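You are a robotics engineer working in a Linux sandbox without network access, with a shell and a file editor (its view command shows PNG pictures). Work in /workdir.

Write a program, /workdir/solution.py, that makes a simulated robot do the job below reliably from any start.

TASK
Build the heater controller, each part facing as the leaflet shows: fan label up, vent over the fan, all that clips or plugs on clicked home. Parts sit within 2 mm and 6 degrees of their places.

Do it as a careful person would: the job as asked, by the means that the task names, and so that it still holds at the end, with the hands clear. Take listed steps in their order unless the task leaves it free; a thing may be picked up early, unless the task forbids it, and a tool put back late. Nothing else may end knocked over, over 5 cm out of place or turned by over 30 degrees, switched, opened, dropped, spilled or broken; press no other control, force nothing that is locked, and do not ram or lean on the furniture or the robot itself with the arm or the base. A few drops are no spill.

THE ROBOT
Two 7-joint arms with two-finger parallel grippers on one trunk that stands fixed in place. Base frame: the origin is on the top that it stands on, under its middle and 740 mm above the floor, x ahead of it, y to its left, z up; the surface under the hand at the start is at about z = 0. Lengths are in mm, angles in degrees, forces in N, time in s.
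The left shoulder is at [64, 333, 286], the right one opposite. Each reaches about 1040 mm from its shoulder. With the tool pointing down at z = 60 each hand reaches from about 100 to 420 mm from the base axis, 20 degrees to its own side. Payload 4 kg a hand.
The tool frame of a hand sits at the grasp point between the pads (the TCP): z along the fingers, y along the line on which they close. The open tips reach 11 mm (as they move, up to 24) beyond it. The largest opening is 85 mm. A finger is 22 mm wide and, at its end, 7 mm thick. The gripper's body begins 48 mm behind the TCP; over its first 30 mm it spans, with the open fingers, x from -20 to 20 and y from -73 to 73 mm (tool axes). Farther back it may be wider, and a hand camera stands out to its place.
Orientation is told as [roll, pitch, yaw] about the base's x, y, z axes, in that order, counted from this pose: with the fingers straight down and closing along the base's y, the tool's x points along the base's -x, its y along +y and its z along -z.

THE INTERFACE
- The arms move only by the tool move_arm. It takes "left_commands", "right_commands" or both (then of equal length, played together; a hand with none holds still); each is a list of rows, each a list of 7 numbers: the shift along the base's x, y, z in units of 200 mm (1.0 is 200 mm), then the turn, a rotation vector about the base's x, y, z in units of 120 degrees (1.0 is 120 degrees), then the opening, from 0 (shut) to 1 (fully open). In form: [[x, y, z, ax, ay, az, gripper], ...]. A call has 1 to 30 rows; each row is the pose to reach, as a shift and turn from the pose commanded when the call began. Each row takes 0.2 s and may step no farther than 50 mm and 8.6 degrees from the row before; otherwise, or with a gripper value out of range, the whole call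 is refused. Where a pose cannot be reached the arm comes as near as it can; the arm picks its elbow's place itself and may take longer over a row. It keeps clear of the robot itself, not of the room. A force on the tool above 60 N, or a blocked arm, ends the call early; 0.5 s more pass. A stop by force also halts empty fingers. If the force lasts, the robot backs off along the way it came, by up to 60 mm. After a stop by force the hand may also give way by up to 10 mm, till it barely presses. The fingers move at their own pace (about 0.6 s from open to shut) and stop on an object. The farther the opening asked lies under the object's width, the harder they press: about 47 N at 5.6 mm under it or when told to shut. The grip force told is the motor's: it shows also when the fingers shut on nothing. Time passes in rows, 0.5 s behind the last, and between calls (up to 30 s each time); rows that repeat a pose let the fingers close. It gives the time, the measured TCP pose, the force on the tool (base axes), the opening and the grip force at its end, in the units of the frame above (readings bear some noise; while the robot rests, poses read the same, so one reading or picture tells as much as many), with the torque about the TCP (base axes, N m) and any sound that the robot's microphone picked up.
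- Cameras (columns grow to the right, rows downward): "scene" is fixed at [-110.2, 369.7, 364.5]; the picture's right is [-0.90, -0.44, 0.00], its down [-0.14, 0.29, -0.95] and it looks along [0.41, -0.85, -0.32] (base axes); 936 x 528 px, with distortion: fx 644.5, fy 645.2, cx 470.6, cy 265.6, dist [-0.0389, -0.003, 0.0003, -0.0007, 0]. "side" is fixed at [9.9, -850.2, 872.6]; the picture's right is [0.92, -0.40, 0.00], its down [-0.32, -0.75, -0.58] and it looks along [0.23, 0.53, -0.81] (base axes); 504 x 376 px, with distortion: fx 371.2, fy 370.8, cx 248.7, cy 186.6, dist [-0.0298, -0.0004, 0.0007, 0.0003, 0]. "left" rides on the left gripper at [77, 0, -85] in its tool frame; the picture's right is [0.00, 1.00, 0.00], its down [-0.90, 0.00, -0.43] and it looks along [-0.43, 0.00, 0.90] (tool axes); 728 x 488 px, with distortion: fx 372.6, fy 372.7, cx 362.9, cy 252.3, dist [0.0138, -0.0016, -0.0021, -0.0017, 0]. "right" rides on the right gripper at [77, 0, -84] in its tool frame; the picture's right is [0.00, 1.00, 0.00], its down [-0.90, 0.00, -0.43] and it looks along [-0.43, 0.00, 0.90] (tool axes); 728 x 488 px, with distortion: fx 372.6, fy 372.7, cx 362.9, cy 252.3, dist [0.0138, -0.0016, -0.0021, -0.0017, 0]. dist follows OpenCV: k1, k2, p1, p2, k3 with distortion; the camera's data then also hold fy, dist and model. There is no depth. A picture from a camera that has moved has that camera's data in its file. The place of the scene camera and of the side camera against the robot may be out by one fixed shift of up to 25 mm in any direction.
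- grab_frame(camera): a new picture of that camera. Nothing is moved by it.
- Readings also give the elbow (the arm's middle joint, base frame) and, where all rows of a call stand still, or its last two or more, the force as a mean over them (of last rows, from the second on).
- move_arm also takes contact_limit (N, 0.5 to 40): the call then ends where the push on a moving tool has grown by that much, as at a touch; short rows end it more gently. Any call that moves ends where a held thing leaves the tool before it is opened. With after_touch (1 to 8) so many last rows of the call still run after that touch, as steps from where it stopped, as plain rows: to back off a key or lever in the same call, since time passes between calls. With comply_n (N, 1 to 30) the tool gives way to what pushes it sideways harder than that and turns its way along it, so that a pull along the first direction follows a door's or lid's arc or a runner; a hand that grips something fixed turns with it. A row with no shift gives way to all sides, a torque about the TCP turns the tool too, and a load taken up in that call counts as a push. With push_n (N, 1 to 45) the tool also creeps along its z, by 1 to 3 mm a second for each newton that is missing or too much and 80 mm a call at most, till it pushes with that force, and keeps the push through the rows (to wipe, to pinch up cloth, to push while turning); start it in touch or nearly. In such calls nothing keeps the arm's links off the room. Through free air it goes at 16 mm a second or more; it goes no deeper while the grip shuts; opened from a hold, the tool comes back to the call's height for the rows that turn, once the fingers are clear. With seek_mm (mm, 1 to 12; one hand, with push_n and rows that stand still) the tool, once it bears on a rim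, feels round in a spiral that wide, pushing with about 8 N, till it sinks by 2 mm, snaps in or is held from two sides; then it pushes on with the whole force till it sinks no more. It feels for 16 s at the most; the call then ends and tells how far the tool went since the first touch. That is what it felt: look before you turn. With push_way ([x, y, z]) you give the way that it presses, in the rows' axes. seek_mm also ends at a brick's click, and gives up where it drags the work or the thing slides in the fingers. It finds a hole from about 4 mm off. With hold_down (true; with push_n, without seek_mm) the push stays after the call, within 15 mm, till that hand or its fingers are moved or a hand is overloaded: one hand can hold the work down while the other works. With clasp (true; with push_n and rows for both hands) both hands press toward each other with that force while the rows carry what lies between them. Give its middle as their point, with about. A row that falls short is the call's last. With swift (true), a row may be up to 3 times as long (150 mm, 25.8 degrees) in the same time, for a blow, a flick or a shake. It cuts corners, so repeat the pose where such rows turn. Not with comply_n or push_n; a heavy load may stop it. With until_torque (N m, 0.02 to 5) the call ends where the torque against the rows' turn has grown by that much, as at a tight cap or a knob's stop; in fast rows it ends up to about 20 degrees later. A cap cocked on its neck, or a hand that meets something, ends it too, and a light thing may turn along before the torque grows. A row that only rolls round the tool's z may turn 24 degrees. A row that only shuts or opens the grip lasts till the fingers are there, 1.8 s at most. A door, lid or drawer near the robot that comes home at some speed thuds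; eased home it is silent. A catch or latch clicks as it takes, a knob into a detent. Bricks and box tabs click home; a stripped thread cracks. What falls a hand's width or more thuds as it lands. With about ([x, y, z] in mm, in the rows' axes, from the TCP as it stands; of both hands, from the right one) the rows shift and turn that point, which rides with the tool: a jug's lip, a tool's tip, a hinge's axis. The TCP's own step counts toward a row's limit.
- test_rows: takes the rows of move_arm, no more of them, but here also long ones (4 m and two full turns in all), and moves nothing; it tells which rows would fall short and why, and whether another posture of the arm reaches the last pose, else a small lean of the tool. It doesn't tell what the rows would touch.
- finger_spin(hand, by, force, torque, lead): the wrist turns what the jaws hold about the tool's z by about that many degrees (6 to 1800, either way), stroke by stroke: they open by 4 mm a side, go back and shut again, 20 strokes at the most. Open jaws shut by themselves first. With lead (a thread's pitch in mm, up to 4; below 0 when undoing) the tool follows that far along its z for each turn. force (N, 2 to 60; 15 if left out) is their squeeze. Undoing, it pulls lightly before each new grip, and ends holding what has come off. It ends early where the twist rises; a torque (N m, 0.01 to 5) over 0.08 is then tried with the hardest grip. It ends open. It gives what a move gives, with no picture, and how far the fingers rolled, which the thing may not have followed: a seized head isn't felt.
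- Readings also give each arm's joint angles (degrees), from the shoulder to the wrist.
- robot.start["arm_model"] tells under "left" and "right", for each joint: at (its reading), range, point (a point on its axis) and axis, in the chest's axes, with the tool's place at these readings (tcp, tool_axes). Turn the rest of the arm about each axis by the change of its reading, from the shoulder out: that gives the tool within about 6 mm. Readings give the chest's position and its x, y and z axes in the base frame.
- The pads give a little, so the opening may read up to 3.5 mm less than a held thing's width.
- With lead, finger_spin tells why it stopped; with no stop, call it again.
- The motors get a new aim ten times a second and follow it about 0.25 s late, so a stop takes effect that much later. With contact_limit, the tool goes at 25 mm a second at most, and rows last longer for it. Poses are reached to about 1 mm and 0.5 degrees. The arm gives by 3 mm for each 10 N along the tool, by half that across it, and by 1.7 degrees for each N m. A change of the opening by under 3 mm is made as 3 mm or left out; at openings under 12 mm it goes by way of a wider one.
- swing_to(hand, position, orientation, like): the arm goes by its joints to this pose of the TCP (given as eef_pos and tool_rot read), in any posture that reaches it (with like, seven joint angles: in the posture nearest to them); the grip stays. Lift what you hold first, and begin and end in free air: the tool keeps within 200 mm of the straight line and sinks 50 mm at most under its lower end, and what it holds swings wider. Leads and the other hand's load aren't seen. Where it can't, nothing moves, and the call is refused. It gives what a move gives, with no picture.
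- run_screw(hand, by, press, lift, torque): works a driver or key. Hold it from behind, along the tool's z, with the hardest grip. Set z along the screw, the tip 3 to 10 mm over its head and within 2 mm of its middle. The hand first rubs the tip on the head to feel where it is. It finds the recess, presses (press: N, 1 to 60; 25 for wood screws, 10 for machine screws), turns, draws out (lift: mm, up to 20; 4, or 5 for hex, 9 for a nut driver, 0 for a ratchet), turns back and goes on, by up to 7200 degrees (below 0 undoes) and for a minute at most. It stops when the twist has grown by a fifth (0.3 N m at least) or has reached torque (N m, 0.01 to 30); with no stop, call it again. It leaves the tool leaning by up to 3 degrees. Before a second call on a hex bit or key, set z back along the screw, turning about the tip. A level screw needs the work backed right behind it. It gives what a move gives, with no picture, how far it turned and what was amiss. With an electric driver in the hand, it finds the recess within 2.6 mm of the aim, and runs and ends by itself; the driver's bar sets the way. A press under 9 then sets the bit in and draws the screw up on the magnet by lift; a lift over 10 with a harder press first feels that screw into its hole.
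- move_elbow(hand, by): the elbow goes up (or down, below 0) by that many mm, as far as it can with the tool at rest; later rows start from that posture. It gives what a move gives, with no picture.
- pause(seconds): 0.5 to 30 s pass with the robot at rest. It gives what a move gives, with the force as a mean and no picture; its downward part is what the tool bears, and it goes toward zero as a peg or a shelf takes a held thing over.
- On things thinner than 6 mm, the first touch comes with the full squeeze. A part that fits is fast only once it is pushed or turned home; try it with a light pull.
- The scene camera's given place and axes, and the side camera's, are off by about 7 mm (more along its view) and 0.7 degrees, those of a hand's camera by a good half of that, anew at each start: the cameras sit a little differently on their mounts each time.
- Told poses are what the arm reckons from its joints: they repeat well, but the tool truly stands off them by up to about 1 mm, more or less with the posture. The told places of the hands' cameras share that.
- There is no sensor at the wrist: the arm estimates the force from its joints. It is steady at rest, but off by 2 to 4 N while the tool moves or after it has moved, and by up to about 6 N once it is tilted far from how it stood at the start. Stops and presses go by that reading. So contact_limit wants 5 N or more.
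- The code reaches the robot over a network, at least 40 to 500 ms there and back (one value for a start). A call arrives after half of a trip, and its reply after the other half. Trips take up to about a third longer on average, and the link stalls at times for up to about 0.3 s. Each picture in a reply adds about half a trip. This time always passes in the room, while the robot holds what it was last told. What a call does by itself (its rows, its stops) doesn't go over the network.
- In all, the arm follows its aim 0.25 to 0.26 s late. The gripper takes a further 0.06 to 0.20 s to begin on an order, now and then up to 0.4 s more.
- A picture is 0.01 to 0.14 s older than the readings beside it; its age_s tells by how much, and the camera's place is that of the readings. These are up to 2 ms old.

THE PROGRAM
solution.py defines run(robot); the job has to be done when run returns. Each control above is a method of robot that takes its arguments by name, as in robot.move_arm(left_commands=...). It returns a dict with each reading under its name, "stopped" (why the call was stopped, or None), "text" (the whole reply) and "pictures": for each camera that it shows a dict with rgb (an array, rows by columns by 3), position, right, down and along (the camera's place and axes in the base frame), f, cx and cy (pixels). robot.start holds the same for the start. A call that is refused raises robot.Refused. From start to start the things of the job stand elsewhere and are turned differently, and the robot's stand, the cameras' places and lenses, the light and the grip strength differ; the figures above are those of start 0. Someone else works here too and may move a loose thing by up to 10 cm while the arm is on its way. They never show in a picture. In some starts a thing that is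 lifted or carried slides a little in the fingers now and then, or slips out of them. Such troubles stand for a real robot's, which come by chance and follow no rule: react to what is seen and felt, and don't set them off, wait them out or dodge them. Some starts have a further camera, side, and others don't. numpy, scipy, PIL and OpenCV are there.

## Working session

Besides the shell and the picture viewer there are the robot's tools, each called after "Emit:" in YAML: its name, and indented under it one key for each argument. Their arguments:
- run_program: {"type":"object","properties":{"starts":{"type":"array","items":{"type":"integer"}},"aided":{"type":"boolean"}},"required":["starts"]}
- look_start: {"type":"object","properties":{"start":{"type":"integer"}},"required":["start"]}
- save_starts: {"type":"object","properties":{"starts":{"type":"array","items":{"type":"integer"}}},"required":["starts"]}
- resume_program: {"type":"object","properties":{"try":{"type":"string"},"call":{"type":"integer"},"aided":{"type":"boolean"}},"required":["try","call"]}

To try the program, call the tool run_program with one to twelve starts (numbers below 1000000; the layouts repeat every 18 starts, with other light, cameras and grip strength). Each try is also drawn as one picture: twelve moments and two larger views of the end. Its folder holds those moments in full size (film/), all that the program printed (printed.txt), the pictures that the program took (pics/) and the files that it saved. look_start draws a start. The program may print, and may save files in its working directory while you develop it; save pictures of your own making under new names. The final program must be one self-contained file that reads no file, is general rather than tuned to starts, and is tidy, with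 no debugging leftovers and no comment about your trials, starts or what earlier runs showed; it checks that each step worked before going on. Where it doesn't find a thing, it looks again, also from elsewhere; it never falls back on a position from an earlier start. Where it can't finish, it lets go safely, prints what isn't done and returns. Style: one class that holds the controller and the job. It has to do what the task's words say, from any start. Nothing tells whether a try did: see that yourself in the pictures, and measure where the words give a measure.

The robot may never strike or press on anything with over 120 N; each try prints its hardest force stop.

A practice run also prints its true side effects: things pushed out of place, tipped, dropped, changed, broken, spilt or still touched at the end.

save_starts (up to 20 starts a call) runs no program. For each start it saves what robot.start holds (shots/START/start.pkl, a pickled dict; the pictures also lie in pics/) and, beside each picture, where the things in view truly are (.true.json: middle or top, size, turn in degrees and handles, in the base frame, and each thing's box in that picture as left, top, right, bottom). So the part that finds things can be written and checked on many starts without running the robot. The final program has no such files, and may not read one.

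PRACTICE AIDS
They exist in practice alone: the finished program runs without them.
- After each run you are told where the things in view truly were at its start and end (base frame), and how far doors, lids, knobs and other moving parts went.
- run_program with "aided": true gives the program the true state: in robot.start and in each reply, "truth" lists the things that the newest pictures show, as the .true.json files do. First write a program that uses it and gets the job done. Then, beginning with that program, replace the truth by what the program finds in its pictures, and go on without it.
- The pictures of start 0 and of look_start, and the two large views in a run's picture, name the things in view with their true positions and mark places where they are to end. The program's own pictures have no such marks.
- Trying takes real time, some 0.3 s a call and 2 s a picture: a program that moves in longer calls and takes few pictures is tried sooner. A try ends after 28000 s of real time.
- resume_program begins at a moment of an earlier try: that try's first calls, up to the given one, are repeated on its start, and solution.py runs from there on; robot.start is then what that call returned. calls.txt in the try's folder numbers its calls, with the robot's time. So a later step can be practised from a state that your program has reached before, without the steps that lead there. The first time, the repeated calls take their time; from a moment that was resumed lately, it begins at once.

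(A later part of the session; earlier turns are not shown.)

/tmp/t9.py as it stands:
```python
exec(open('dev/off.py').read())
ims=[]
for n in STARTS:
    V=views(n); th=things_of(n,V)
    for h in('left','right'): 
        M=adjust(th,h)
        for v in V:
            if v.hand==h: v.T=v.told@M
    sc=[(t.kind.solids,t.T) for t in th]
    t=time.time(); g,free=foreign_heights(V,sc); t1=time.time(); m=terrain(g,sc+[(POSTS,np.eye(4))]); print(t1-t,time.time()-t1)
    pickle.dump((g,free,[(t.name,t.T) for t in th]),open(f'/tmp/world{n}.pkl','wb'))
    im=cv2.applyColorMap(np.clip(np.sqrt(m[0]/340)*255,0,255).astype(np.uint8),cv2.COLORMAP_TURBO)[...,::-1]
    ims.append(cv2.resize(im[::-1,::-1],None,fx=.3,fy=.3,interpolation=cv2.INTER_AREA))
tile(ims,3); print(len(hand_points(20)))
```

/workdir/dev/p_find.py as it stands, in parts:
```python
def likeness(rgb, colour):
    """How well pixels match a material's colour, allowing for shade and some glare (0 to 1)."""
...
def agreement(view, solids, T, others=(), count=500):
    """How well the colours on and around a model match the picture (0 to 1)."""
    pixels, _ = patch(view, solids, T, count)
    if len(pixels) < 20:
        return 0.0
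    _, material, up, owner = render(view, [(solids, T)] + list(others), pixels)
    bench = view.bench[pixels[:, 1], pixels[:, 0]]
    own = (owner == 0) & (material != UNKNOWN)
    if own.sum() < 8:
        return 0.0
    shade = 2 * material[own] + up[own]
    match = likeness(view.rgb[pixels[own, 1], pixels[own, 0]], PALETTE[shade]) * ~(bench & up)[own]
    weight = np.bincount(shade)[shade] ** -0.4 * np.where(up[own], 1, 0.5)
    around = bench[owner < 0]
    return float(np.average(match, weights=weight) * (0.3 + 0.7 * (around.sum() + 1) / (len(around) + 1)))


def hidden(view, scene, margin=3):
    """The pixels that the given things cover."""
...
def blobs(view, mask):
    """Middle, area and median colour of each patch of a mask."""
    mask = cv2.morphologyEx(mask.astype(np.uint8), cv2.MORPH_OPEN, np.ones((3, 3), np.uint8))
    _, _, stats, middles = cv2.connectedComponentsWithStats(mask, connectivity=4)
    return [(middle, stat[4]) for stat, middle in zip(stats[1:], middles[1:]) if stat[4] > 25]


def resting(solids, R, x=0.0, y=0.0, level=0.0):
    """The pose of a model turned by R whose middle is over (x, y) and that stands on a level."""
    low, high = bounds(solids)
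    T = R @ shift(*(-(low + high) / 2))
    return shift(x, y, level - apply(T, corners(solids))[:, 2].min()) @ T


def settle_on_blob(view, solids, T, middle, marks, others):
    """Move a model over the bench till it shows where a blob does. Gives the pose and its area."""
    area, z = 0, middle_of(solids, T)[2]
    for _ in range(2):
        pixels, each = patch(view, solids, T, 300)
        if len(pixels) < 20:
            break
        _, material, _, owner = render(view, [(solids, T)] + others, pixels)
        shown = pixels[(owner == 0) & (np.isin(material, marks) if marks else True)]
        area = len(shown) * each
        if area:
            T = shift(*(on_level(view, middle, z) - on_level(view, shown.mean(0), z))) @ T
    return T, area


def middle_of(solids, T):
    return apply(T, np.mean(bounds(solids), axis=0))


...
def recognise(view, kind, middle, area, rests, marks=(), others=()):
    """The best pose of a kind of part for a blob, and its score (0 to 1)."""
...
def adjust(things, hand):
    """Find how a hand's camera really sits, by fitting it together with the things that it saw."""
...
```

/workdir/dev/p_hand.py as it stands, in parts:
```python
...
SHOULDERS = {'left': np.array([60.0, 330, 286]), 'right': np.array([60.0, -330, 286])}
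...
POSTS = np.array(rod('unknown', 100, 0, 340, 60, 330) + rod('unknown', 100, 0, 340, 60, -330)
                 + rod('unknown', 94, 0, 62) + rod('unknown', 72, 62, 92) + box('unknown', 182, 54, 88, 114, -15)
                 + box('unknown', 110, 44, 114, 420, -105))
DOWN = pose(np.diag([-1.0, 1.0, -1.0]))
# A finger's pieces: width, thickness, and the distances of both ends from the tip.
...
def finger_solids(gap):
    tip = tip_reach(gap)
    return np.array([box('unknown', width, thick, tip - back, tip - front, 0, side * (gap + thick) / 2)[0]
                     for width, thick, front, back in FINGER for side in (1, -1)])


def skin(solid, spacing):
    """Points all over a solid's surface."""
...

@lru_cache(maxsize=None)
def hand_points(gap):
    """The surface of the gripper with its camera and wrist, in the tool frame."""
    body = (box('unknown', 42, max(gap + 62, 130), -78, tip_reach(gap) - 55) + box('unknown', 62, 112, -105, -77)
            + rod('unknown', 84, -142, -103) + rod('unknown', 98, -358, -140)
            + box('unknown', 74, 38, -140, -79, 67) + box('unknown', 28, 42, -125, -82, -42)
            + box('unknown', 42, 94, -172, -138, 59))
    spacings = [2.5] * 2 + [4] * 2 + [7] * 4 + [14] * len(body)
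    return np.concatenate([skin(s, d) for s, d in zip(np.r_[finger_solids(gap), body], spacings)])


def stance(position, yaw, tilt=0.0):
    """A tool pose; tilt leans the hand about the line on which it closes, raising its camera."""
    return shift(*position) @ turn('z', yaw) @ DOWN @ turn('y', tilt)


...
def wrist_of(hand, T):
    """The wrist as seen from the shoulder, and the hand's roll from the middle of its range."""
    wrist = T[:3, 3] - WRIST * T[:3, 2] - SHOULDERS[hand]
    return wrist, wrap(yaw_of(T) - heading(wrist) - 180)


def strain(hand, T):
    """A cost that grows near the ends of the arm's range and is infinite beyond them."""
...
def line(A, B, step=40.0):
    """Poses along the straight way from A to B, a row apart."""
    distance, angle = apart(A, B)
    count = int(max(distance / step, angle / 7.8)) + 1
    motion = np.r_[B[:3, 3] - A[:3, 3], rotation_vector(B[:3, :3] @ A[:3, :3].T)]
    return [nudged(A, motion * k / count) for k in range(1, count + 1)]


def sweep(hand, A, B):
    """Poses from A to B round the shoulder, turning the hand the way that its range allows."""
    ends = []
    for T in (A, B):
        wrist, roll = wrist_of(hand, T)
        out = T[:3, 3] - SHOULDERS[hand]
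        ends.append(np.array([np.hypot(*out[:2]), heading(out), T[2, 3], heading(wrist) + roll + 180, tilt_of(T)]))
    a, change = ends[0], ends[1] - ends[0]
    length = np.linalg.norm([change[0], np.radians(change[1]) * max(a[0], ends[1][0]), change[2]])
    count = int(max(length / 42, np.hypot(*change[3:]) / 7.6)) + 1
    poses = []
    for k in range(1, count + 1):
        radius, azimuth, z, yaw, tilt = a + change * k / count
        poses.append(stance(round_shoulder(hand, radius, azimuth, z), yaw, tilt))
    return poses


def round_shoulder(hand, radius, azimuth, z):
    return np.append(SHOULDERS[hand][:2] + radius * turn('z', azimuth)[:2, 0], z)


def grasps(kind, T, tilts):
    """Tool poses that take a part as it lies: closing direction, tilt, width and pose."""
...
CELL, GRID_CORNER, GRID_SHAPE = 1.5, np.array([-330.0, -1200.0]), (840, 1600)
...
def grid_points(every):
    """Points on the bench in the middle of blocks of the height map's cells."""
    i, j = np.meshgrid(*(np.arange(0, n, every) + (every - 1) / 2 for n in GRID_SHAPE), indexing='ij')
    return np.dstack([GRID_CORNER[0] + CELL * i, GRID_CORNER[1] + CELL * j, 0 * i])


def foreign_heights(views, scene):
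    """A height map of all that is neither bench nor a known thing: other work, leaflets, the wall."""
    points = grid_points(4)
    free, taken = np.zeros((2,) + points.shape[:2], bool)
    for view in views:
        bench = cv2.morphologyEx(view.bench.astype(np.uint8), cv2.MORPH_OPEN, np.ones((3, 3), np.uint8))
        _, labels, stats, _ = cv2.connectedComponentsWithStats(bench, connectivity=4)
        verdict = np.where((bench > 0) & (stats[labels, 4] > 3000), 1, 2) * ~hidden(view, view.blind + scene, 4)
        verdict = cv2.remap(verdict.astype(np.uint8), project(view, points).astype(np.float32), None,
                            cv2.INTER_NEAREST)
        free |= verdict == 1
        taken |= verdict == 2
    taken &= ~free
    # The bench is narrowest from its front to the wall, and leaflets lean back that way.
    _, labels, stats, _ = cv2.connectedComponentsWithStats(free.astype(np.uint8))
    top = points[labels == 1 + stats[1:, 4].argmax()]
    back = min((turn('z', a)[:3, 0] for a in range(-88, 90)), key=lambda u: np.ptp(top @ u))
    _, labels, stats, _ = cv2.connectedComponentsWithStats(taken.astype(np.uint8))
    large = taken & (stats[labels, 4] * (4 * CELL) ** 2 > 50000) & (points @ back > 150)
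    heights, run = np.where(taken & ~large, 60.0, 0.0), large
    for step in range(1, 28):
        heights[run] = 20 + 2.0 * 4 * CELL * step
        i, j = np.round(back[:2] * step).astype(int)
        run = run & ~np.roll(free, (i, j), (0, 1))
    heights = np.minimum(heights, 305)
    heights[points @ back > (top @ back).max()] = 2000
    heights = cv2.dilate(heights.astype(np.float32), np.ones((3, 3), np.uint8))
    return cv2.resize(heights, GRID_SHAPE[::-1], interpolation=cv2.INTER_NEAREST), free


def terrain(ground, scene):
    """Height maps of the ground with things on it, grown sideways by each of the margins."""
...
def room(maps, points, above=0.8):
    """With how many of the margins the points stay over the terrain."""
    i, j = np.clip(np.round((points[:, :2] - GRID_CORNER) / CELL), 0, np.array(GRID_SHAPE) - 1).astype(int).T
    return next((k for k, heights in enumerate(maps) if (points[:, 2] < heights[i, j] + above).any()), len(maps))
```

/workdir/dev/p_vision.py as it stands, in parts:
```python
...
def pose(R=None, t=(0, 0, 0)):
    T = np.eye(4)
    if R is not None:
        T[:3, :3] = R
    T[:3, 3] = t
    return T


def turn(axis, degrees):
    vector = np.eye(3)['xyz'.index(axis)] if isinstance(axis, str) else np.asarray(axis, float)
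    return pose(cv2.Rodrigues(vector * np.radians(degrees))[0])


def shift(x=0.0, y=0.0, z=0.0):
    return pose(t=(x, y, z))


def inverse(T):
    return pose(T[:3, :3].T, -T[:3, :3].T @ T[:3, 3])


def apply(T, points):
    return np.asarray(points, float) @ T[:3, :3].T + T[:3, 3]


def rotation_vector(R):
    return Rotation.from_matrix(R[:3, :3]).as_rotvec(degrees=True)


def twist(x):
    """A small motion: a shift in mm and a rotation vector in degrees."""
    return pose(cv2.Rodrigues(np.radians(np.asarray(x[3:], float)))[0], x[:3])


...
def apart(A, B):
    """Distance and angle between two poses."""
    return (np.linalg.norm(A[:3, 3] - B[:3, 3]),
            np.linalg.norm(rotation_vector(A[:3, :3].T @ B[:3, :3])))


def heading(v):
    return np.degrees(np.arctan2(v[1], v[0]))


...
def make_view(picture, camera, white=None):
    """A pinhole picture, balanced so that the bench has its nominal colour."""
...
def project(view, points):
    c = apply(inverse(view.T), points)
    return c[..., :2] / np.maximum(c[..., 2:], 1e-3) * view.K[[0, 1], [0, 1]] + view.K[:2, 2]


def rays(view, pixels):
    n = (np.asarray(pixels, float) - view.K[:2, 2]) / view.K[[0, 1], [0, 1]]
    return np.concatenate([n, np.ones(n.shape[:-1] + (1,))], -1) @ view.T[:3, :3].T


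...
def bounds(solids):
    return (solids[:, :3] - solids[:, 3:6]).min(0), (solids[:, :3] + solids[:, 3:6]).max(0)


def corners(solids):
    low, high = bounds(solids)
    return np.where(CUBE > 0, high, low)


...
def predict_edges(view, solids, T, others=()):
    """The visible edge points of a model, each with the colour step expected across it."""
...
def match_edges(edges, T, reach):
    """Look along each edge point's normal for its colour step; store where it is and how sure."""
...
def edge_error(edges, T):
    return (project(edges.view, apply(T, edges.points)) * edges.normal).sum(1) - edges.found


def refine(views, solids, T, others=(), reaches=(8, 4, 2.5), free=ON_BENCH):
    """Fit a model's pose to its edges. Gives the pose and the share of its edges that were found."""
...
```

View /tmp/a.png

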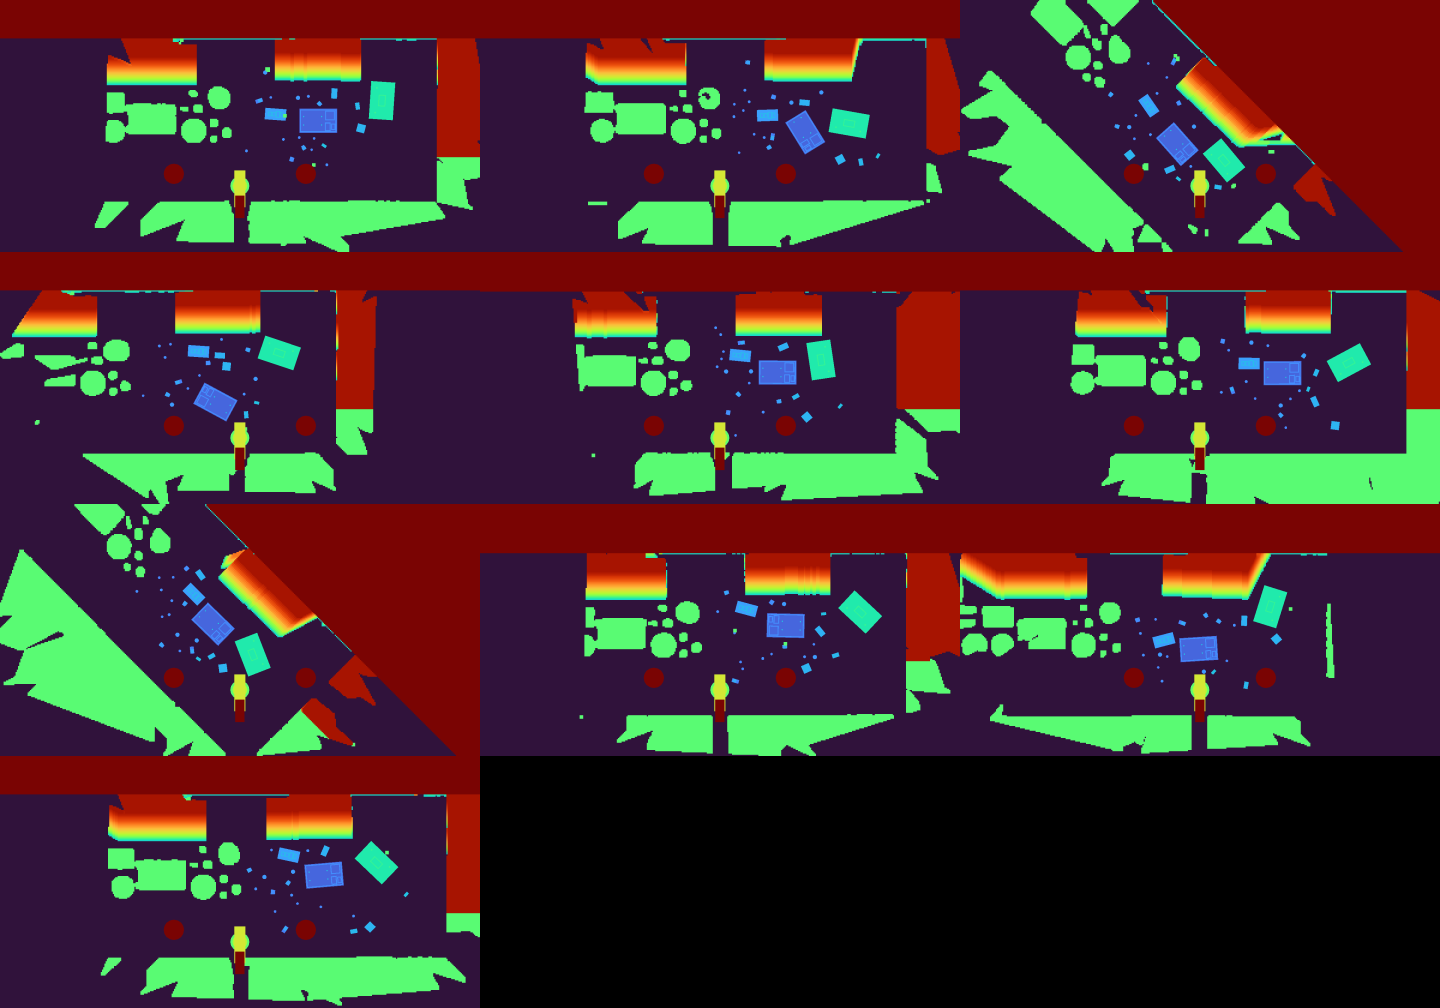

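```bash
cd /workdir && python3 - <<'EOF'
s=open('dev/p_hand.py').read()
s=s.replace("""    taken &= ~free
""","""    taken = cv2.morphologyEx((taken & ~free).astype(np.uint8), cv2.MORPH_OPEN, np.ones((3, 3), np.uint8)) > 0
""")
s=s.replace("""    return cv2.resize(heights, GRID_SHAPE[::-1], interpolation=cv2.INTER_NEAREST), free
""","""    on_bench = cv2.morphologyEx(free.astype(np.uint8), cv2.MORPH_CLOSE, np.ones((41, 41), np.uint8)) > 0
    return cv2.resize(heights, GRID_SHAPE[::-1], interpolation=cv2.INTER_NEAREST), on_bench
""")
s=s.replace("""def sweep(hand, A, B):""","""def sweep(hand, A, B, per_row=1):""").replace("""    count = int(max(length / 42, np.hypot(*change[3:]) / 7.6)) + 1
""","""    count = per_row * (int(max(length / 42, np.hypot(*change[3:]) / 7.6)) + 1)
""")
s=s.replace("""def round_shoulder(""","""def route(hand, A, B, points, maps):
    \"\"\"Rows from A to B, up, across and down again, that keep the given tool points clear; or None.\"\"\"
    middle = np.mean([heading(T[:3, 3] - SHOULDERS[hand]) for T in (A, B)])
    roll = np.mean([wrist_of(hand, T)[1] for T in (A, B)])
    for least in (len(maps), 2, 1):
        for lift in (0, 20, 45, 80, 130, 200, 300):
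            z = min(A[2, 3], B[2, 3]) + lift
            a, b = (shift(z=max(0, z - T[2, 3])) @ T for T in (A, B))
            height = max(a[2, 3], b[2, 3])
            if least == len(maps) and lift > 130:
                break
            for stops in [[a, b]] + [[a, stance(round_shoulder(hand, radius, middle, height), middle + roll + 180), b]
                                     for radius in (400, 300, 520)]:
                way = [P for ends in zip(stops, stops[1:]) for P in sweep(hand, *ends, 4)]
                if all(room(maps, apply(P, points), 12) >= least and np.isfinite(strain(hand, P)) for P in way):
                    rise, sink = (line(U, V) if apart(U, V)[0] > 1 else [] for U, V in ((A, a), (b, B)))
                    return rise + rise[-1:] + way[3::4] + [b] * bool(sink) + sink
    return None


def round_shoulder(""")
open('dev/p_hand.py','w').write(s)
s=open('dev/p_find.py').read()
s+='''

def rests(name, any_way=False):
    """The ways in which a part may lie: its turn, the level under it, and the span of unlike yaws."""
    kind = KINDS[name]
    upright, side = (np.eye(4), 0, 360 / kind.turns), (turn('y', -90), 0, 360)
    usual = [side] if name in LYING else [(np.eye(4), 13, 360)] if name == 'board' else [upright]
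    if not any_way or name == 'base':
        return usual
    ways = usual + [upright if name in LYING + ('board',) else side]
    if name != 'spacer':
        ways.append((turn('y', 180), 0, 360 / kind.turns))
    if kind.turns <= 2:
        ways.append((turn('x', 90), 0, 360))
    if kind.turns == 1:
        ways += [(turn('y', 90), 0, 360), (turn('x', -90), 0, 360)]
    return ways


def nearest_alike(kind, T, reference):
    """Of the poses that look like T, the one turned least from the reference."""
    return min((T @ turn('z', a) for a in np.arange(kind.turns) * 360 / kind.turns),
               key=lambda U: -np.trace(U[:3, :3].T @ reference[:3, :3]))


def sight_things(views, names, scene=(), any_way=False):
    """The parts of the named kinds that pictures show apart from a known scene, best first."""
    sightings, things = [], []
    for view in views:
        for middle, area in blobs(view, ~view.bench & ~hidden(view, view.blind + list(scene))):
            if rays(view, middle)[2] < -0.3:
                for name in names:
                    score, T = recognise(view, KINDS[name], middle, area, rests(name, any_way), (), scene)
                    if score > 0.3:
                        sightings.append((score, name, view, T))
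    for score, name, view, T in sorted(sightings, key=lambda s: -s[0]):
        kind = KINDS[name]
        middle = middle_of(kind.solids, T)
        same = [t for t in things if np.linalg.norm(middle_of(t.kind.solids, t.T) - middle) < 28]
        if not same:
            things.append(SimpleNamespace(name=name, kind=kind, T=T, score=score, seated=False,
                                          sightings=[(score, view, T)]))
        elif same[0].name == name:
            T = nearest_alike(kind, T, same[0].T)
            if apart(T, same[0].T)[1] < 15:
                same[0].sightings.append((score, view, T))
    return things
'''
open('dev/p_find.py','w').write(s)
EOF
cat > dev/p_job.py <<'EOF'


# ---------------------------------------------------------------- the job

HANDS = ('left', 'right')
PICK_TILTS = (0, 6, -6, 12, -12, 22, -22, 32, -32, 39, -39, 45, -45, 51, 57)
SEAT_TILTS = (0, 6, -6, 12, -12)
CRAMPED = (np.inf, 3.0, 1.2, 0.3, 0.0)
LOOK_HEIGHT, SPARE = 45.0, 8.0
GIVE = np.array([0.15, 0.15, 0.3])
WITH_HEIGHT = np.eye(6)[[0, 1, 2, 5]]


class Builder:
    """Builds the heater controller. A step that goes wrong raises RuntimeError."""

    def __init__(self, robot):
        self.robot, self.state = robot, robot.start
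        self.grip = dict.fromkeys(HANDS, 85.0)
        self.mount = dict.fromkeys(HANDS, np.eye(4))
        self.white = dict.fromkeys(HANDS)
        self.parked = set()
        self.things, self.fixtures, self.overviews = [], [(POSTS, np.eye(4))], []
        self.ground = self.on_bench = self.held = None

    # ---- moving

    def tool(self, hand):
        R = Rotation.from_euler('xyz', self.state[hand + '_tool_rot'], degrees=True).as_matrix()
        return pose(R, self.state[hand + '_eef_pos']) @ DOWN

    def force(self, hand):
        return np.array(self.state[hand + '_force'], float)

    def rows(self, hand, poses):
        start = self.tool(hand)
        return {hand + '_commands': [
            [*((P[:3, 3] - start[:3, 3]) / 200).tolist(), *(rotation_vector(P @ inverse(start)) / 120).tolist(),
             self.grip[hand] / 85] for P in poses]}

    def play(self, hand, poses, **options):
        """Move through poses; tells whether nothing stopped the arm."""
        self.parked.discard(hand)
        for first in range(0, len(poses), 20):
            self.state = self.robot.move_arm(**self.rows(hand, poses[first:first + 20]), **options)
            if self.state['stopped']:
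                return False
        return True

    def follow(self, hand, poses, **options):
        """Move through poses that have to be reached."""
        if not self.play(hand, poses, **options):
            raise RuntimeError(f'the {hand} arm was stopped: {self.state["stopped"]}')
        distance, angle = apart(self.tool(hand), poses[-1])
        if distance > 5 or angle > 3:
            raise RuntimeError(f'the {hand} arm fell short')

    def glide(self, hand, goal, exact=False, **options):
        """Move straight to a pose; if exact, take out what error is left."""
        self.follow(hand, line(self.tool(hand), goal), **options)
        for _ in range(2 * exact):
            distance, angle = apart(self.tool(hand), goal)
            if distance > 0.2 or angle > 0.15:
                self.follow(hand, [goal])

    def set_grip(self, hand, opening):
        self.grip[hand] = float(np.clip(opening, 0, 85))
        self.play(hand, [self.tool(hand)] * 3)

    def can_follow(self, hand, poses):
        picks = np.unique(np.linspace(0, len(poses) - 1, 30).round().astype(int))
        try:
            reply = self.robot.test_rows(**self.rows(hand, [poses[k] for k in picks]))
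        except self.robot.Refused:
            return False
        return hand + ' hand would fall short' not in reply

    def scene(self, *without):
        """The known things that stand somewhere, as models with their poses."""
        return [(t.kind.solids, t.T) for t in self.things
                if not any(t is other for other in without + (self.held and self.held.thing,))]

    def maps(self, *without):
        return terrain(self.ground, self.scene(*without) + self.fixtures)

    def travel(self, hand, goal, opening=None):
        """Go to a pose over whatever stands in the way."""
        points = hand_points(round(max(self.state[hand + '_finger_gap'], opening or 0)))
        if self.held:
            points = np.r_[points, apply(self.held.T, part_points(self.held.thing.name))]
        poses = route(hand, self.tool(hand), goal, points, self.maps())
        if poses is None:
            raise RuntimeError(f'no free way for the {hand} hand')
        if opening is not None:
            self.grip[hand] = opening
        self.follow(hand, poses)

    def park(self, hand):
        """Take an arm out of the other's way."""
        if hand in self.parked:
            return
        maps, roll = self.maps(), np.clip(wrist_of(hand, self.tool(hand))[1], -90, 90)
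        for azimuth in (95, 120, 70, 45):
            azimuth *= 1 if hand == 'left' else -1
            goal = stance(round_shoulder(hand, 340, azimuth, 300), azimuth + 180 + roll)
            poses = route(hand, self.tool(hand), goal, hand_points(85), maps)
            if poses and self.can_follow(hand, poses):
                self.follow(hand, poses)
                self.parked.add(hand)
                return

    # ---- seeing

    def look(self, hand):
        picture = self.robot.grab_frame(camera=hand)['pictures'][hand]
        told = pose(np.array([picture['right'], picture['down'], picture['along']]).T, picture['position'])
        view = make_view(picture, told @ self.mount[hand], self.white[hand])
        view.told, view.hand, self.white[hand] = told, hand, view.white
        view.blind = self.fixtures + [(finger_solids(self.state[hand + '_finger_gap']), self.tool(hand))]
        return view

    def survey(self):
        """Look all round with both hands, find the parts, and learn the cameras and the ground."""
        for hand in HANDS:
            start = self.tool(hand)
            out = start[:3, 3] - SHOULDERS[hand]
            goal = pose(start[:3, :3], round_shoulder(hand, min(np.hypot(*out[:2]), 430), heading(out), 370))
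            self.follow(hand, line(start, goal))
        for hand in HANDS:
            start = self.tool(hand)
            wrist, roll = wrist_of(hand, start)
            for step in (135, 45, -45, -135):
                goal = stance(start[:3, 3], heading(wrist) + 180 + np.copysign(1, roll) * step)
                self.follow(hand, sweep(hand, self.tool(hand), goal) + [goal])
                self.overviews.append(self.look(hand))
        found = sight_things(self.overviews, KINDS)
        self.things = [t for name, kind in KINDS.items()
                       for t in [t for t in found if t.name == name][:len(kind.seats) or 1]]
        for hand in HANDS:
            self.mount[hand] = adjust(self.things, hand)
        for view in self.overviews:
            view.T = view.told @ self.mount[view.hand]
        self.ground, self.on_bench = foreign_heights(self.overviews, self.scene())

    def named(self, name):
        return [t for t in self.things if t.name == name]

    def refit(self, thing, view, free=None):
        """Measure a thing near where it is expected; tells whether it is there."""
        if free is None:
            free = ON_BENCH[:2] if thing.kind.turns == ROUND and abs(thing.T[2, 2]) > 0.9 else ON_BENCH
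        others = self.scene(thing)
        if self.held:
            others.append((self.held.thing.kind.solids, self.tool(view.hand) @ self.held.T))
        T, quality = refine([view], thing.kind.solids, thing.T, others, (12, 6, 3, 2), free)
        score = np.sqrt(quality) * agreement(view, thing.kind.solids, T, others)
        self.trace('refit', thing, view, T, others, quality, score)
        if score < 0.4:
            return False
        motion = T @ inverse(thing.T)
        for moved in [t for t in self.things if t.seated] if thing.seated else [thing]:
            moved.T = motion @ moved.T
        return True

    def trace(self, *_):
        pass

    # ---- planning

    def options(self, kind, T, tilts, maps):
        """The ways in which a hand can be on a part at T, cheapest first."""
        found = []
        for direction, tilt, width, P in grasps(kind, T, tilts):
            strains = [strain(hand, P) for hand in HANDS]
            if np.isfinite(min(strains)):
                cost = CRAMPED[room(maps, apply(P, grasp_points(width)))] + abs(tilt) / 40
                found += [SimpleNamespace(hand=hand, direction=direction, tilt=tilt, width=width, P=P, cost=cost + s)
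                          for hand, s in zip(HANDS, strains) if np.isfinite(cost + s)]
        return sorted(found, key=lambda o: o.cost)

    def seat_pose(self, thing, seat):
        return self.named(thing.kind.host)[0].T @ shift(*seat)

    def plans(self, thing, seat):
        """Ways to take a part to its seat, or to a free spot from where it can go there."""
        kind, maps = thing.kind, self.maps(thing)
        ends = self.options(kind, self.seat_pose(thing, seat), SEAT_TILTS, maps)
        if not ends:
            return []
        plans, upright = [], thing.T[2, 2]
        for take in self.options(kind, thing.T, PICK_TILTS, maps):
            cost = take.cost + 0.5 * (take.hand in self.parked)
            if upright > 0.9:
                for end in ends:
                    spin = end.direction - take.direction
                    if (end.hand, end.tilt) == (take.hand, take.tilt) and spin * kind.turns % 360 == 0:
                        turning = abs(wrist_of(end.hand, end.P)[1] - wrist_of(take.hand, take.P)[1]) / 400
                        plans.append(SimpleNamespace(
                            thing=thing, take=take, goal=end.P, spin=spin,
                            cost=cost + end.cost + abs(take.tilt) / 8 + turning + 0.8 * (thing.name in LYING and spin != 0)))
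            for roll in (0, 90, -90):
                gain = (stance((0, 0, 0), 0, take.tilt + roll) @ inverse(take.P) @ thing.T)[2, 2] - upright
                if -46 < take.tilt + roll < 58 and (roll == 0 or gain > 0.5):
                    plans.append(SimpleNamespace(
                        thing=thing, take=take, goal=None, roll=roll, builder=ends[0].hand, near=ends[0].P[:3, 3],
                        cost=cost + ends[0].cost + 5 * (2 - round(upright + gain)) + abs(take.tilt + roll - 6) / 40))
        return plans

    def free_spot(self, plan, maps):
        """The tool pose that sets a part down where there is room to take it again."""
        take, solids = plan.take, plan.thing.kind.solids
        held = inverse(take.P) @ plan.thing.T
        points, heights = grid_points(4), maps[0][2::4, 2::4]
        size = np.linalg.norm(np.ptp(bounds(solids), axis=0)) / 2
        clear, wide = (4 * CELL * cv2.distanceTransform((self.on_bench & (heights < limit)).astype(np.uint8),
                                                        cv2.DIST_L2, 5) - size for limit in (1, 70))
        merit = (np.minimum(clear, 55) / 8 + np.minimum(wide, 150) / 40
                 - sum(np.linalg.norm(points - p, axis=2) for p in (take.P[:3, 3], plan.near)) / 300)
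        for hand in (take.hand, plan.builder):
            merit -= np.maximum(np.abs(np.linalg.norm((points - SHOULDERS[hand])[..., :2], axis=2) - 470) - 140, 0) / 8
        merit[clear < 12] = -np.inf
        best = (np.inf, None)
        for _ in range(10):
            spot = np.unravel_index(merit.argmax(), merit.shape)
            for yaw in range(0, 360, 20):
                P = stance((0, 0, 0), yaw, take.tilt + plan.roll)
                low = min(apply(P @ held, corners(solids))[:, 2].min() - 0.4,
                          apply(P, grasp_points(take.width))[:, 2].min() - 1.4)
                P = shift(*(points[spot] - middle_of(solids, P @ held))[:2], -low) @ P
                cost = (strain(take.hand, P) + CRAMPED[room(maps, apply(P, grasp_points(take.width)))] - merit[spot]
                        + abs(wrist_of(take.hand, P)[1] - wrist_of(take.hand, take.P)[1]) / 200)
                best = min(best, (cost, P), key=lambda b: b[0])
            merit[np.linalg.norm(points - points[spot], axis=2) < 40] = -np.inf
        return best[1]

    def choose(self, things, seat):
        """The cheapest plan for any of these parts that an arm can really carry out."""
        for plan in sorted((p for t in things for p in self.plans(t, seat)), key=lambda p: p.cost)[:60]:
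            take, hand, maps = plan.take, plan.take.hand, self.maps(plan.thing)
            plan.direct = plan.goal is not None
            plan.goal = plan.goal if plan.direct else self.free_spot(plan, maps)
            if plan.goal is None:
                continue
            over, hover = shift(z=LOOK_HEIGHT) @ take.P, shift(z=plan.thing.kind.entry + 14) @ plan.goal
            load = apply(inverse(take.P) @ plan.thing.T, part_points(plan.thing.name))
            way = route(hand, self.tool(hand), over, hand_points(round(take.width + SPARE)), self.maps())
            carry = way and route(hand, shift(z=20) @ take.P, hover, np.r_[hand_points(round(take.width)), load], maps)
            if carry:
                self.park(HANDS[hand == 'left'])
                if self.can_follow(hand, way + [take.P] * 4 + carry + [plan.goal] * 4):
                    return plan
        raise RuntimeError('no way to take it there')

    # ---- handling

    def pick(self, plan):
        """Look at the part from close by, and take it. Tells whether it lay where the plan has it."""
        thing, take, hand = plan.thing, plan.take, plan.take.hand
        held = inverse(take.P) @ thing.T
        self.travel(hand, shift(z=LOOK_HEIGHT) @ take.P, take.width + SPARE)
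        if not self.refit(thing, self.look(hand)):
            raise RuntimeError('it is not where it was')
        P = thing.T @ inverse(held)
        distance, angle = apart(P, take.P)
        if distance > 7 or angle > 8:
            return False
        self.glide(hand, shift(z=25) @ P)
        self.glide(hand, P, exact=True, contact_limit=12)
        off = inverse(self.tool(hand)) @ P
        self.set_grip(hand, 0)
        self.check_grip(hand, take.width)
        if thing.name == 'board' and thing.T[2, 3] > 6:
            self.fixtures.append((BOARD_REST, thing.T))
        self.held = SimpleNamespace(thing=thing, hand=hand, width=take.width,
                                    T=twist(np.r_[off[:3, 3], rotation_vector(off)] * [1, 0, 1, 0, 1, 0]) @ held)
        self.glide(hand, shift(z=20) @ P)
        self.check_grip(hand, take.width)
        return True

    def check_grip(self, hand, width):
        if not width - 4.5 < self.state[hand + '_finger_gap'] < width + 1.5:
            raise RuntimeError('it is not in the fingers')

    def let_go(self, T):
        """Open the fingers from a part that stands at T, and rise."""
        hand, self.held.thing.T = self.held.hand, T
        self.set_grip(hand, self.held.width + SPARE - 2)
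        self.held = None
        self.glide(hand, shift(z=LOOK_HEIGHT) @ self.tool(hand))

    def set_down(self, plan):
        hand, solids = plan.take.hand, plan.thing.kind.solids
        self.travel(hand, shift(z=20) @ plan.goal)
        self.check_grip(hand, self.held.width)
        self.play(hand, line(self.tool(hand), plan.goal), contact_limit=8)
        T = self.tool(hand) @ self.held.T
        self.let_go(resting(solids, squared(T), *middle_of(solids, T)[:2]))

    def insert(self, plan, seat):
        thing, hand, kind = plan.thing, plan.take.hand, plan.thing.kind
        self.travel(hand, shift(z=kind.entry + 14) @ plan.goal)
        self.check_grip(hand, self.held.width)
        view = self.look(hand)
        if not self.refit(self.named(kind.host)[0], view, WITH_HEIGHT):
            raise RuntimeError(f'the {kind.host} is not where it was')
        self.trace('held', thing, view)
        S = self.seat_pose(thing, seat) @ turn('z', plan.spin)
        goal = S @ inverse(self.held.T)
        self.glide(hand, shift(z=kind.entry + 2) @ goal, exact=True)
        self.press(hand, goal, kind)
        self.let_go(S)
        thing.seated = True
        self.trace('seated', thing, self.look(hand))

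    def fit(self, name, seat):
        for _ in range(5):
            plan = self.choose([t for t in self.named(name) if not t.seated], seat)
            self.trace('plan', plan)
            if self.pick(plan):
                if plan.direct:
                    return self.insert(plan, seat)
                self.set_down(plan)
        raise RuntimeError('too many tries')

    def build(self):
        self.survey()
        self.named('base')[0].seated = True
        for name, kind in KINDS.items():
            for seat in kind.seats:
                self.fit(name, seat)


def run(robot):
    Builder(robot).build()
EOF
python3 - <<'EOF'
s=open('/workdir/dev/p_hand.py').read()
s=s.replace("""def stance(""","""@lru_cache(maxsize=None)
def grasp_points(width):
    \"\"\"The room that the hand needs to close on, or open from, a part of this width.\"\"\"
    return np.concatenate([hand_points(round(width + SPARE))] + [skin(s, 2.5) for s in finger_solids(width)[:2]])


@lru_cache(maxsize=None)
def part_points(name):
    return np.concatenate([skin(s, max(4, s[3:6].max() / 10)) for s in KINDS[name].solids[:2]])


def stance(""",1).replace("DOWN = pose","SPARE = 8.0\nDOWN = pose")
open('/workdir/dev/p_hand.py','w').write(s)
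s=open('/workdir/dev/p_job.py').read()
s=s.replace("LOOK_HEIGHT, SPARE = 45.0, 8.0","LOOK_HEIGHT = 45.0")
open('/workdir/dev/p_job.py','w').write(s)
s=open('/workdir/dev/p_find.py').read()
s=s.replace("""def settle_on_blob(""",'''def squared(T):
    """The turn of a pose, corrected so that its steepest axis is plumb."""
    axis = T[:3, np.abs(T[2, :3]).argmax()]
    correction = np.cross(axis * np.sign(axis[2]), [0, 0, 1])
    size = np.linalg.norm(correction)
    return turn(correction / max(size, 1e-9), np.degrees(np.arcsin(size))) @ pose(T[:3, :3])


def settle_on_blob(''',1)
s=s.replace("""    match = likeness(view.rgb[pixels[own, 1], pixels[own, 0]], PALETTE[shade]) * ~(bench & up)[own]
    weight = np.bincount(shade)[shade] ** -0.4 * np.where(up[own], 1, 0.5)
    around = bench[owner < 0]
""","""    rgb, around = view.rgb[pixels[:, 1], pixels[:, 0]], bench[owner < 0]
    if around.sum() > 5:
        rgb = rgb * np.clip(110 / np.median(rgb[owner < 0, 1][around]), 1, 2.5)
    match = likeness(rgb[own], PALETTE[shade]) * ~(bench & up)[own]
    weight = np.bincount(shade)[shade] ** -0.4 * np.where(up[own], 1, 0.5)
""")
open('/workdir/dev/p_find.py','w').write(s)
EOF
cat > dev/build.py <<'EOF'
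import sys
src=''.join(open('/workdir/dev/p_%s.py'%n).read() for n in ('head','parts','vision','find','hand','job'))
for t in sys.argv[1:]: src+='\n\n'+open('/workdir/dev/%s.py'%t).read()
open('/workdir/solution.py','w').write(src)
EOF
cat > dev/tail.py <<'EOF'
import pickle, traceback, time as _time, builtins
np.set_printoptions(suppress=True, precision=2, linewidth=200)
_log=open('log.txt','w')
def log(*a): builtins.print(*a,file=_log,flush=True)
print=log
def _draw(v,solids,T,others,size=420,pad=25):
    c=project(v,apply(T,corners(solids))); lo=np.clip(c.min(0)-pad,0,v.size-20).astype(int); hi=np.clip(c.max(0)+pad,lo+19,v.size).astype(int)
    s=size/max(hi-lo)
    im=cv2.resize(np.clip(v.rgb[lo[1]:hi[1],lo[0]:hi[0]],0,255).astype(np.uint8),None,fx=s,fy=s,interpolation=cv2.INTER_CUBIC)
    try:
        e=predict_edges(v,solids,T,others); at=project(v,apply(T,e.points)); match_edges(e,T,2.5); er=edge_error(e,T)
        for p,w,r in zip(at,e.weight,er):
            q=(p-lo+.5)*s-.5; cv2.circle(im,(int(q[0]*16),int(q[1]*16)),16,(0,255,255) if w>.5 and abs(r)<.7 else (255,0,255),-1,cv2.LINE_AA,4)
    except Exception: pass
    return im
def x6(D): return np.r_[D[:3,3],rotation_vector(D)]
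class Spy:
    def __init__(s,r): s.r=r; s.start=r.start; s.Refused=r.Refused; s.n=0; s.pic=None
    def __getattr__(s,k):
        f=getattr(s.r,k)
        def g(**kw):
            s.n+=1; r=f(**kw)
            if k=='grab_frame': s.pic=r['pictures'][kw['camera']]
            if k=='test_rows' and 'fall short' in ' '.join(r): log('   test_rows:',r['text'][:260].replace('\n',' '))
            if k=='move_arm':
                h='left' if 'left_commands' in kw else 'right'; o={a:b for a,b in kw.items() if 'commands' not in a}
                extra={a:b for a,b in r.items() if not a.startswith(('left_','right_','chest')) and a not in('text','pictures','stopped','t','truth')}
                if r['stopped'] or extra or 'push_n' in o or 'out of reach' in r['text']:
                    log(f'   #{s.n} t={r["t"]}',o,r[h+'_eef_pos'],'F',r[h+'_force'],'gap',r[h+'_finger_gap'],'STOP:',r['stopped'],extra,'SHORT' if 'out of reach' in r['text'] else '')
            return r
        return g
class Dev(Builder):
    k=0
    def look(self,hand):
        v=super().look(hand); Dev.k+=1; v.k=Dev.k
        p=dict(self.robot.pic); p['rgb']=cv2.imencode('.png',p['rgb'])[1]
        pickle.dump(dict(pic=p,state={k:x for k,x in self.state.items() if k not in('pictures','arm_model')},hand=hand,mount=self.mount,white=v.white,fixtures=self.fixtures,
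            things=[(t.name,t.T,t.seated) for t in self.things],held=self.held and (next(i for i,t in enumerate(self.things) if t is self.held.thing),self.held.T)),open(f'v{v.k:03d}.pkl','wb'))
        return v
    def survey(self):
        super().survey()
        log('survey',[(t.name,round(float(t.score),2),len(t.sightings)) for t in self.things]); log({h:x6(m) for h,m in self.mount.items()})
        pickle.dump((self.ground,self.on_bench),open('ground.pkl','wb'))
    def save(self,tag,v,solids,T,others): cv2.imwrite(f'o{v.k:03d}_{tag}.png',_draw(v,solids,T,others)[...,::-1])
    def trace(self,what,*a):
        if what=='refit':
            th,v,T,others,q,s=a; log(f'  v{v.k} refit {th.name} q={q:.2f} s={s:.2f} d',T[:3,3]-th.T[:3,3],round(float(rotation_vector(T@inverse(th.T))[2]),2),'at',T[:3,3]); self.save(th.name,v,th.kind.solids,T,others)
        elif what=='plan':
            p=a[0]; t=p.take; log(f'PLAN #{self.robot.n} t={self.state["t"]} {p.thing.name} {t.hand} dir={t.direction} tilt={t.tilt} cost={p.cost:.1f}','direct spin %d'%p.spin if p.direct else 'stage roll %d'%p.roll,t.P[:3,3].round(),'->',p.goal[:3,3].round())
        elif what=='held':
            th,v=a; H=self.tool(v.hand); T0=H@self.held.T; R=H[:3,:3]; Z=np.zeros(3)
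            ax=[np.r_[R[:,0],Z],np.r_[R[:,1],Z],np.r_[R[:,2],Z],np.r_[Z,R[:,1]],np.r_[Z,R[:,0]],np.r_[Z,R[:,2]]]
            for idx in ((0,1),(0,1,2),(0,1,2,3)):
                T,q=refine([v],th.kind.solids,T0,self.scene(),(8,4,2.5,2),[ax[i] for i in idx])
                log(f'  v{v.k} held {th.name} {idx} q={q:.2f}',R.T@(T[:3,3]-T0[:3,3]),R.T@rotation_vector(T@inverse(T0)),'gap',self.state[v.hand+'_finger_gap'])
                if len(idx)==2: self.save('held',v,th.kind.solids,T,self.scene())
        elif what=='seated':
            th,v=a; self.refit(self.named(th.kind.host)[0],v,WITH_HEIGHT); o=self.scene(th)
            T,q=refine([v],th.kind.solids,th.T,o,(6,3,2),np.eye(6)[[0,1,2]+[5]*(th.kind.turns<9)]); log(f'  v{v.k} seated {th.name} q={q:.2f}',T[:3,3]-th.T[:3,3]); self.save('seated',v,th.kind.solids,T,o)
        else: log(' ',what,*a)
def run(robot):
    t=_time.time(); b=Dev(Spy(robot))
    try: b.build()
    except Exception: log(traceback.format_exc())
    log('END t',b.state['t'],'real',round(_time.time()-t),'calls',b.robot.n)
EOF
cat > dev/x1.py <<'EOF'
def _press(self,hand,goal,kind):
    f0=self.force(hand); out=[]; z=kind.entry+2; z0=z
    step=lambda dz,**k: self.play(hand,[shift(z=dz)@self.tool(hand)],**k)
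    for i in range(30):
        h=self.tool(hand)[2,3]-goal[2,3]
        dz=-4 if kind.entry-4>h>5 and (self.force(hand)-f0)[2]<3 else -1.5
        step(dz); f=self.force(hand)-f0; d=self.tool(hand)[:3,3]-goal[:3,3]
        out.append(f'{d[2]:.1f}:{f[2]:.0f}'+('' if np.hypot(*f[:2])<4 else f'({f[0]:.0f},{f[1]:.0f})')+('*' if 'click' in self.state['text'] else ''))
        if f[2]>42 or (d[2]<0.8 and f[2]>12 and 'click' in ''.join(out).replace('*','click')) or d[2]<-4: break
    log('  press',' '.join(out),'xy',d[:2],'gap',self.state[hand+'_finger_gap'])
    for i in range(2):
        f=self.force(hand)-f0; self.play(hand,[shift(*(f*GIVE))@self.tool(hand)]*2)
    log('  eased',self.tool(hand)[:3,3]-goal[:3,3],self.force(hand)-f0)
Dev.press=_press
EOF
python3 dev/build.py tail x1 && python3 -c "
import ast;ast.parse(open('solution.py').read())"; python3 -m pyflakes solution.py 2>/dev/null | head
```

```text
(no output)
```

```bash
cd /workdir && cat > dev/dry.py <<'EOF'
import sys,pickle,time
exec(''.join(open('dev/p_%s.py'%n).read() for n in ('head','parts','vision','find','hand','job')))
np.set_printoptions(suppress=True,precision=1)
class Fake:
    class Refused(Exception): pass
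    def __init__(s,st): s.start={k:v for k,v in st.items() if k!='pictures'}; s.st=dict(s.start); s.rows=0
    def test_rows(s,**k): return {}
    def move_arm(s,**k):
        h='left' if 'left_commands' in k else 'right'; rows=np.array(k[h+'_commands']); s.rows+=len(rows)+3
        R=Rotation.from_rotvec(np.r_[[[0,0,0]],rows[:,3:6]]*120,degrees=True)
        assert np.degrees((R[1:]*R[:-1].inv()).magnitude()).max()<8.6 and np.linalg.norm(np.diff(np.r_[[[0,0,0]],rows[:,:3]],axis=0),axis=1).max()<.25
        st=dict(s.st); st[h+'_eef_pos']=np.array(st[h+'_eef_pos'])+rows[-1,:3]*200
        st[h+'_tool_rot']=(R[-1]*Rotation.from_euler('xyz',st[h+'_tool_rot'],degrees=True)).as_euler('xyz',degrees=True); st[h+'_finger_gap']=rows[-1,6]*85; st['stopped']=None
        s.st=st; return st
class Dry(Builder):
    def survey(s):
        s.ground,free,th=pickle.load(open(f'/tmp/world{s.n}.pkl','rb')); s.on_bench=free
        s.things=[SimpleNamespace(name=n,kind=KINDS[n],T=T,seated=False) for n,T in th]
    def look(s,h): return None
    def refit(s,*a): return True
    def check_grip(s,*a): pass
    def press(s,hand,goal,kind): s.glide(hand,goal)
    def trace(s,w,*a):
        if w=='plan':
            p=a[0]; print(f"{p.thing.name[:3]}:{p.take.hand[0]}{p.take.tilt or ''}{'' if p.direct else '>%d'%p.roll}({p.cost:.0f})",end=' ')
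for n in map(int,sys.argv[1:]):
    t=time.time(); b=Dry(Fake(pickle.load(open(f'shots/{n}/start.pkl','rb')))); b.n=n; print(n,end=': ')
    try: b.build()
    except RuntimeError as e: print('FAIL',e,end='')
    print(' sim',round(b.robot.rows*.2),'real',round(time.time()-t))
EOF
python3 /tmp/t9.py >/dev/null; (python3 dev/dry.py 0 1 2 3 4 >/tmp/d1 2>&1 & python3 dev/dry.py 6 8 10 12 14 > /tmp/d2 2>&1; wait); cat /tmp/d1 /tmp/d2
```

```text
0: spa:r(1) spa:l(2) spa:l12(6) spa:l12(5) boa:r(1) cli:r(1) cli:l(2) cli:r(2) cli:r-32>0(8) cli:r(2) rel:r>0(11) rel:r>0(10) rel:r>0(10) rel:r>0(10) rel:r>0(10) FAIL too many tries sim 220 real 6
1: spa:r6(2) spa:r(4) spa:r-6(3) spa:r-12(5) boa:r-6(2) cli:r(1) cli:r(2) cli:r-12(3) cli:r-12(3) rel:r-45>90(7) rel:r(0) rel:r>0(14) rel:r-39>90(11) rel:r(4) FAIL no way to take it there sim 201 real 6
2: spa:r(1) spa:r(1) FAIL no way to take it there sim 27 real 23
3: spa:r(3) spa:r(3) FAIL no way to take it there sim 25 real 21
4: spa:l-6(2) spa:l(3) spa:l(2) spa:l-6(3) boa:l(0) cli:l(1) cli:l(1) cli:l(2) cli:l(1) rel:l-45>90(7) rel:l(0) rel:r-45>90(12) rel:r-12(6) FAIL no way to take it there sim 202 real 6
6: spa:r(1) spa:l6(3) spa:r-12(6) spa:r-32>0(8) spa:r(2) boa:r(0) cli:r(1) cli:r-6(2) cli:r(1) cli:r-6(3) rel:l51>-90(9) rel:r(1) rel:r57>-90(13) rel:r-12(6) FAIL no way to take it there sim 229 real 7
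8: spa:r(1) spa:l(2) spa:l(1) spa:l(1) boa:r(0) cli:l(2) cli:l(1) cli:l(1) cli:l(1) rel:l-45>90(7) rel:r(0) rel:l-39>90(11) rel:r(4) FAIL no way to take it there sim 194 real 29
10: spa:l12(4) spa:r-12(4) spa:l(2) spa:l(2) boa:r(1) cli:r-6(2) cli:r(1) cli:l(2) cli:l12(4) rel:l45>-90(7) rel:r(1) rel:r-45>90(10) rel:r12(5) FAIL no way to take it there sim 235 real 5
12: spa:r(1) spa:r6(2) spa:r(1) spa:l(2) boa:r(1) cli:r(1) cli:r(1) cli:r(1) cli:r(1) rel:r-39>90(7) rel:r(0) rel:r>0(13) rel:r>0(13) rel:r>0(13) rel:r>0(13) rel:r>0(13) FAIL too many tries sim 200 real 5
14: spa:r(3) spa:l6(5) spa:r-12(6) spa:l12>0(7) spa:r(2) boa:r(0) cli:r(1) cli:r-6(2) cli:r(1) cli:r-12(5) rel:l-45>90(8) rel:r(1) rel:r>0(14) rel:r>0(14) rel:r>0(14) rel:r>0(14) rel:r>0(14) FAIL too many tries sim 282 real 6
```

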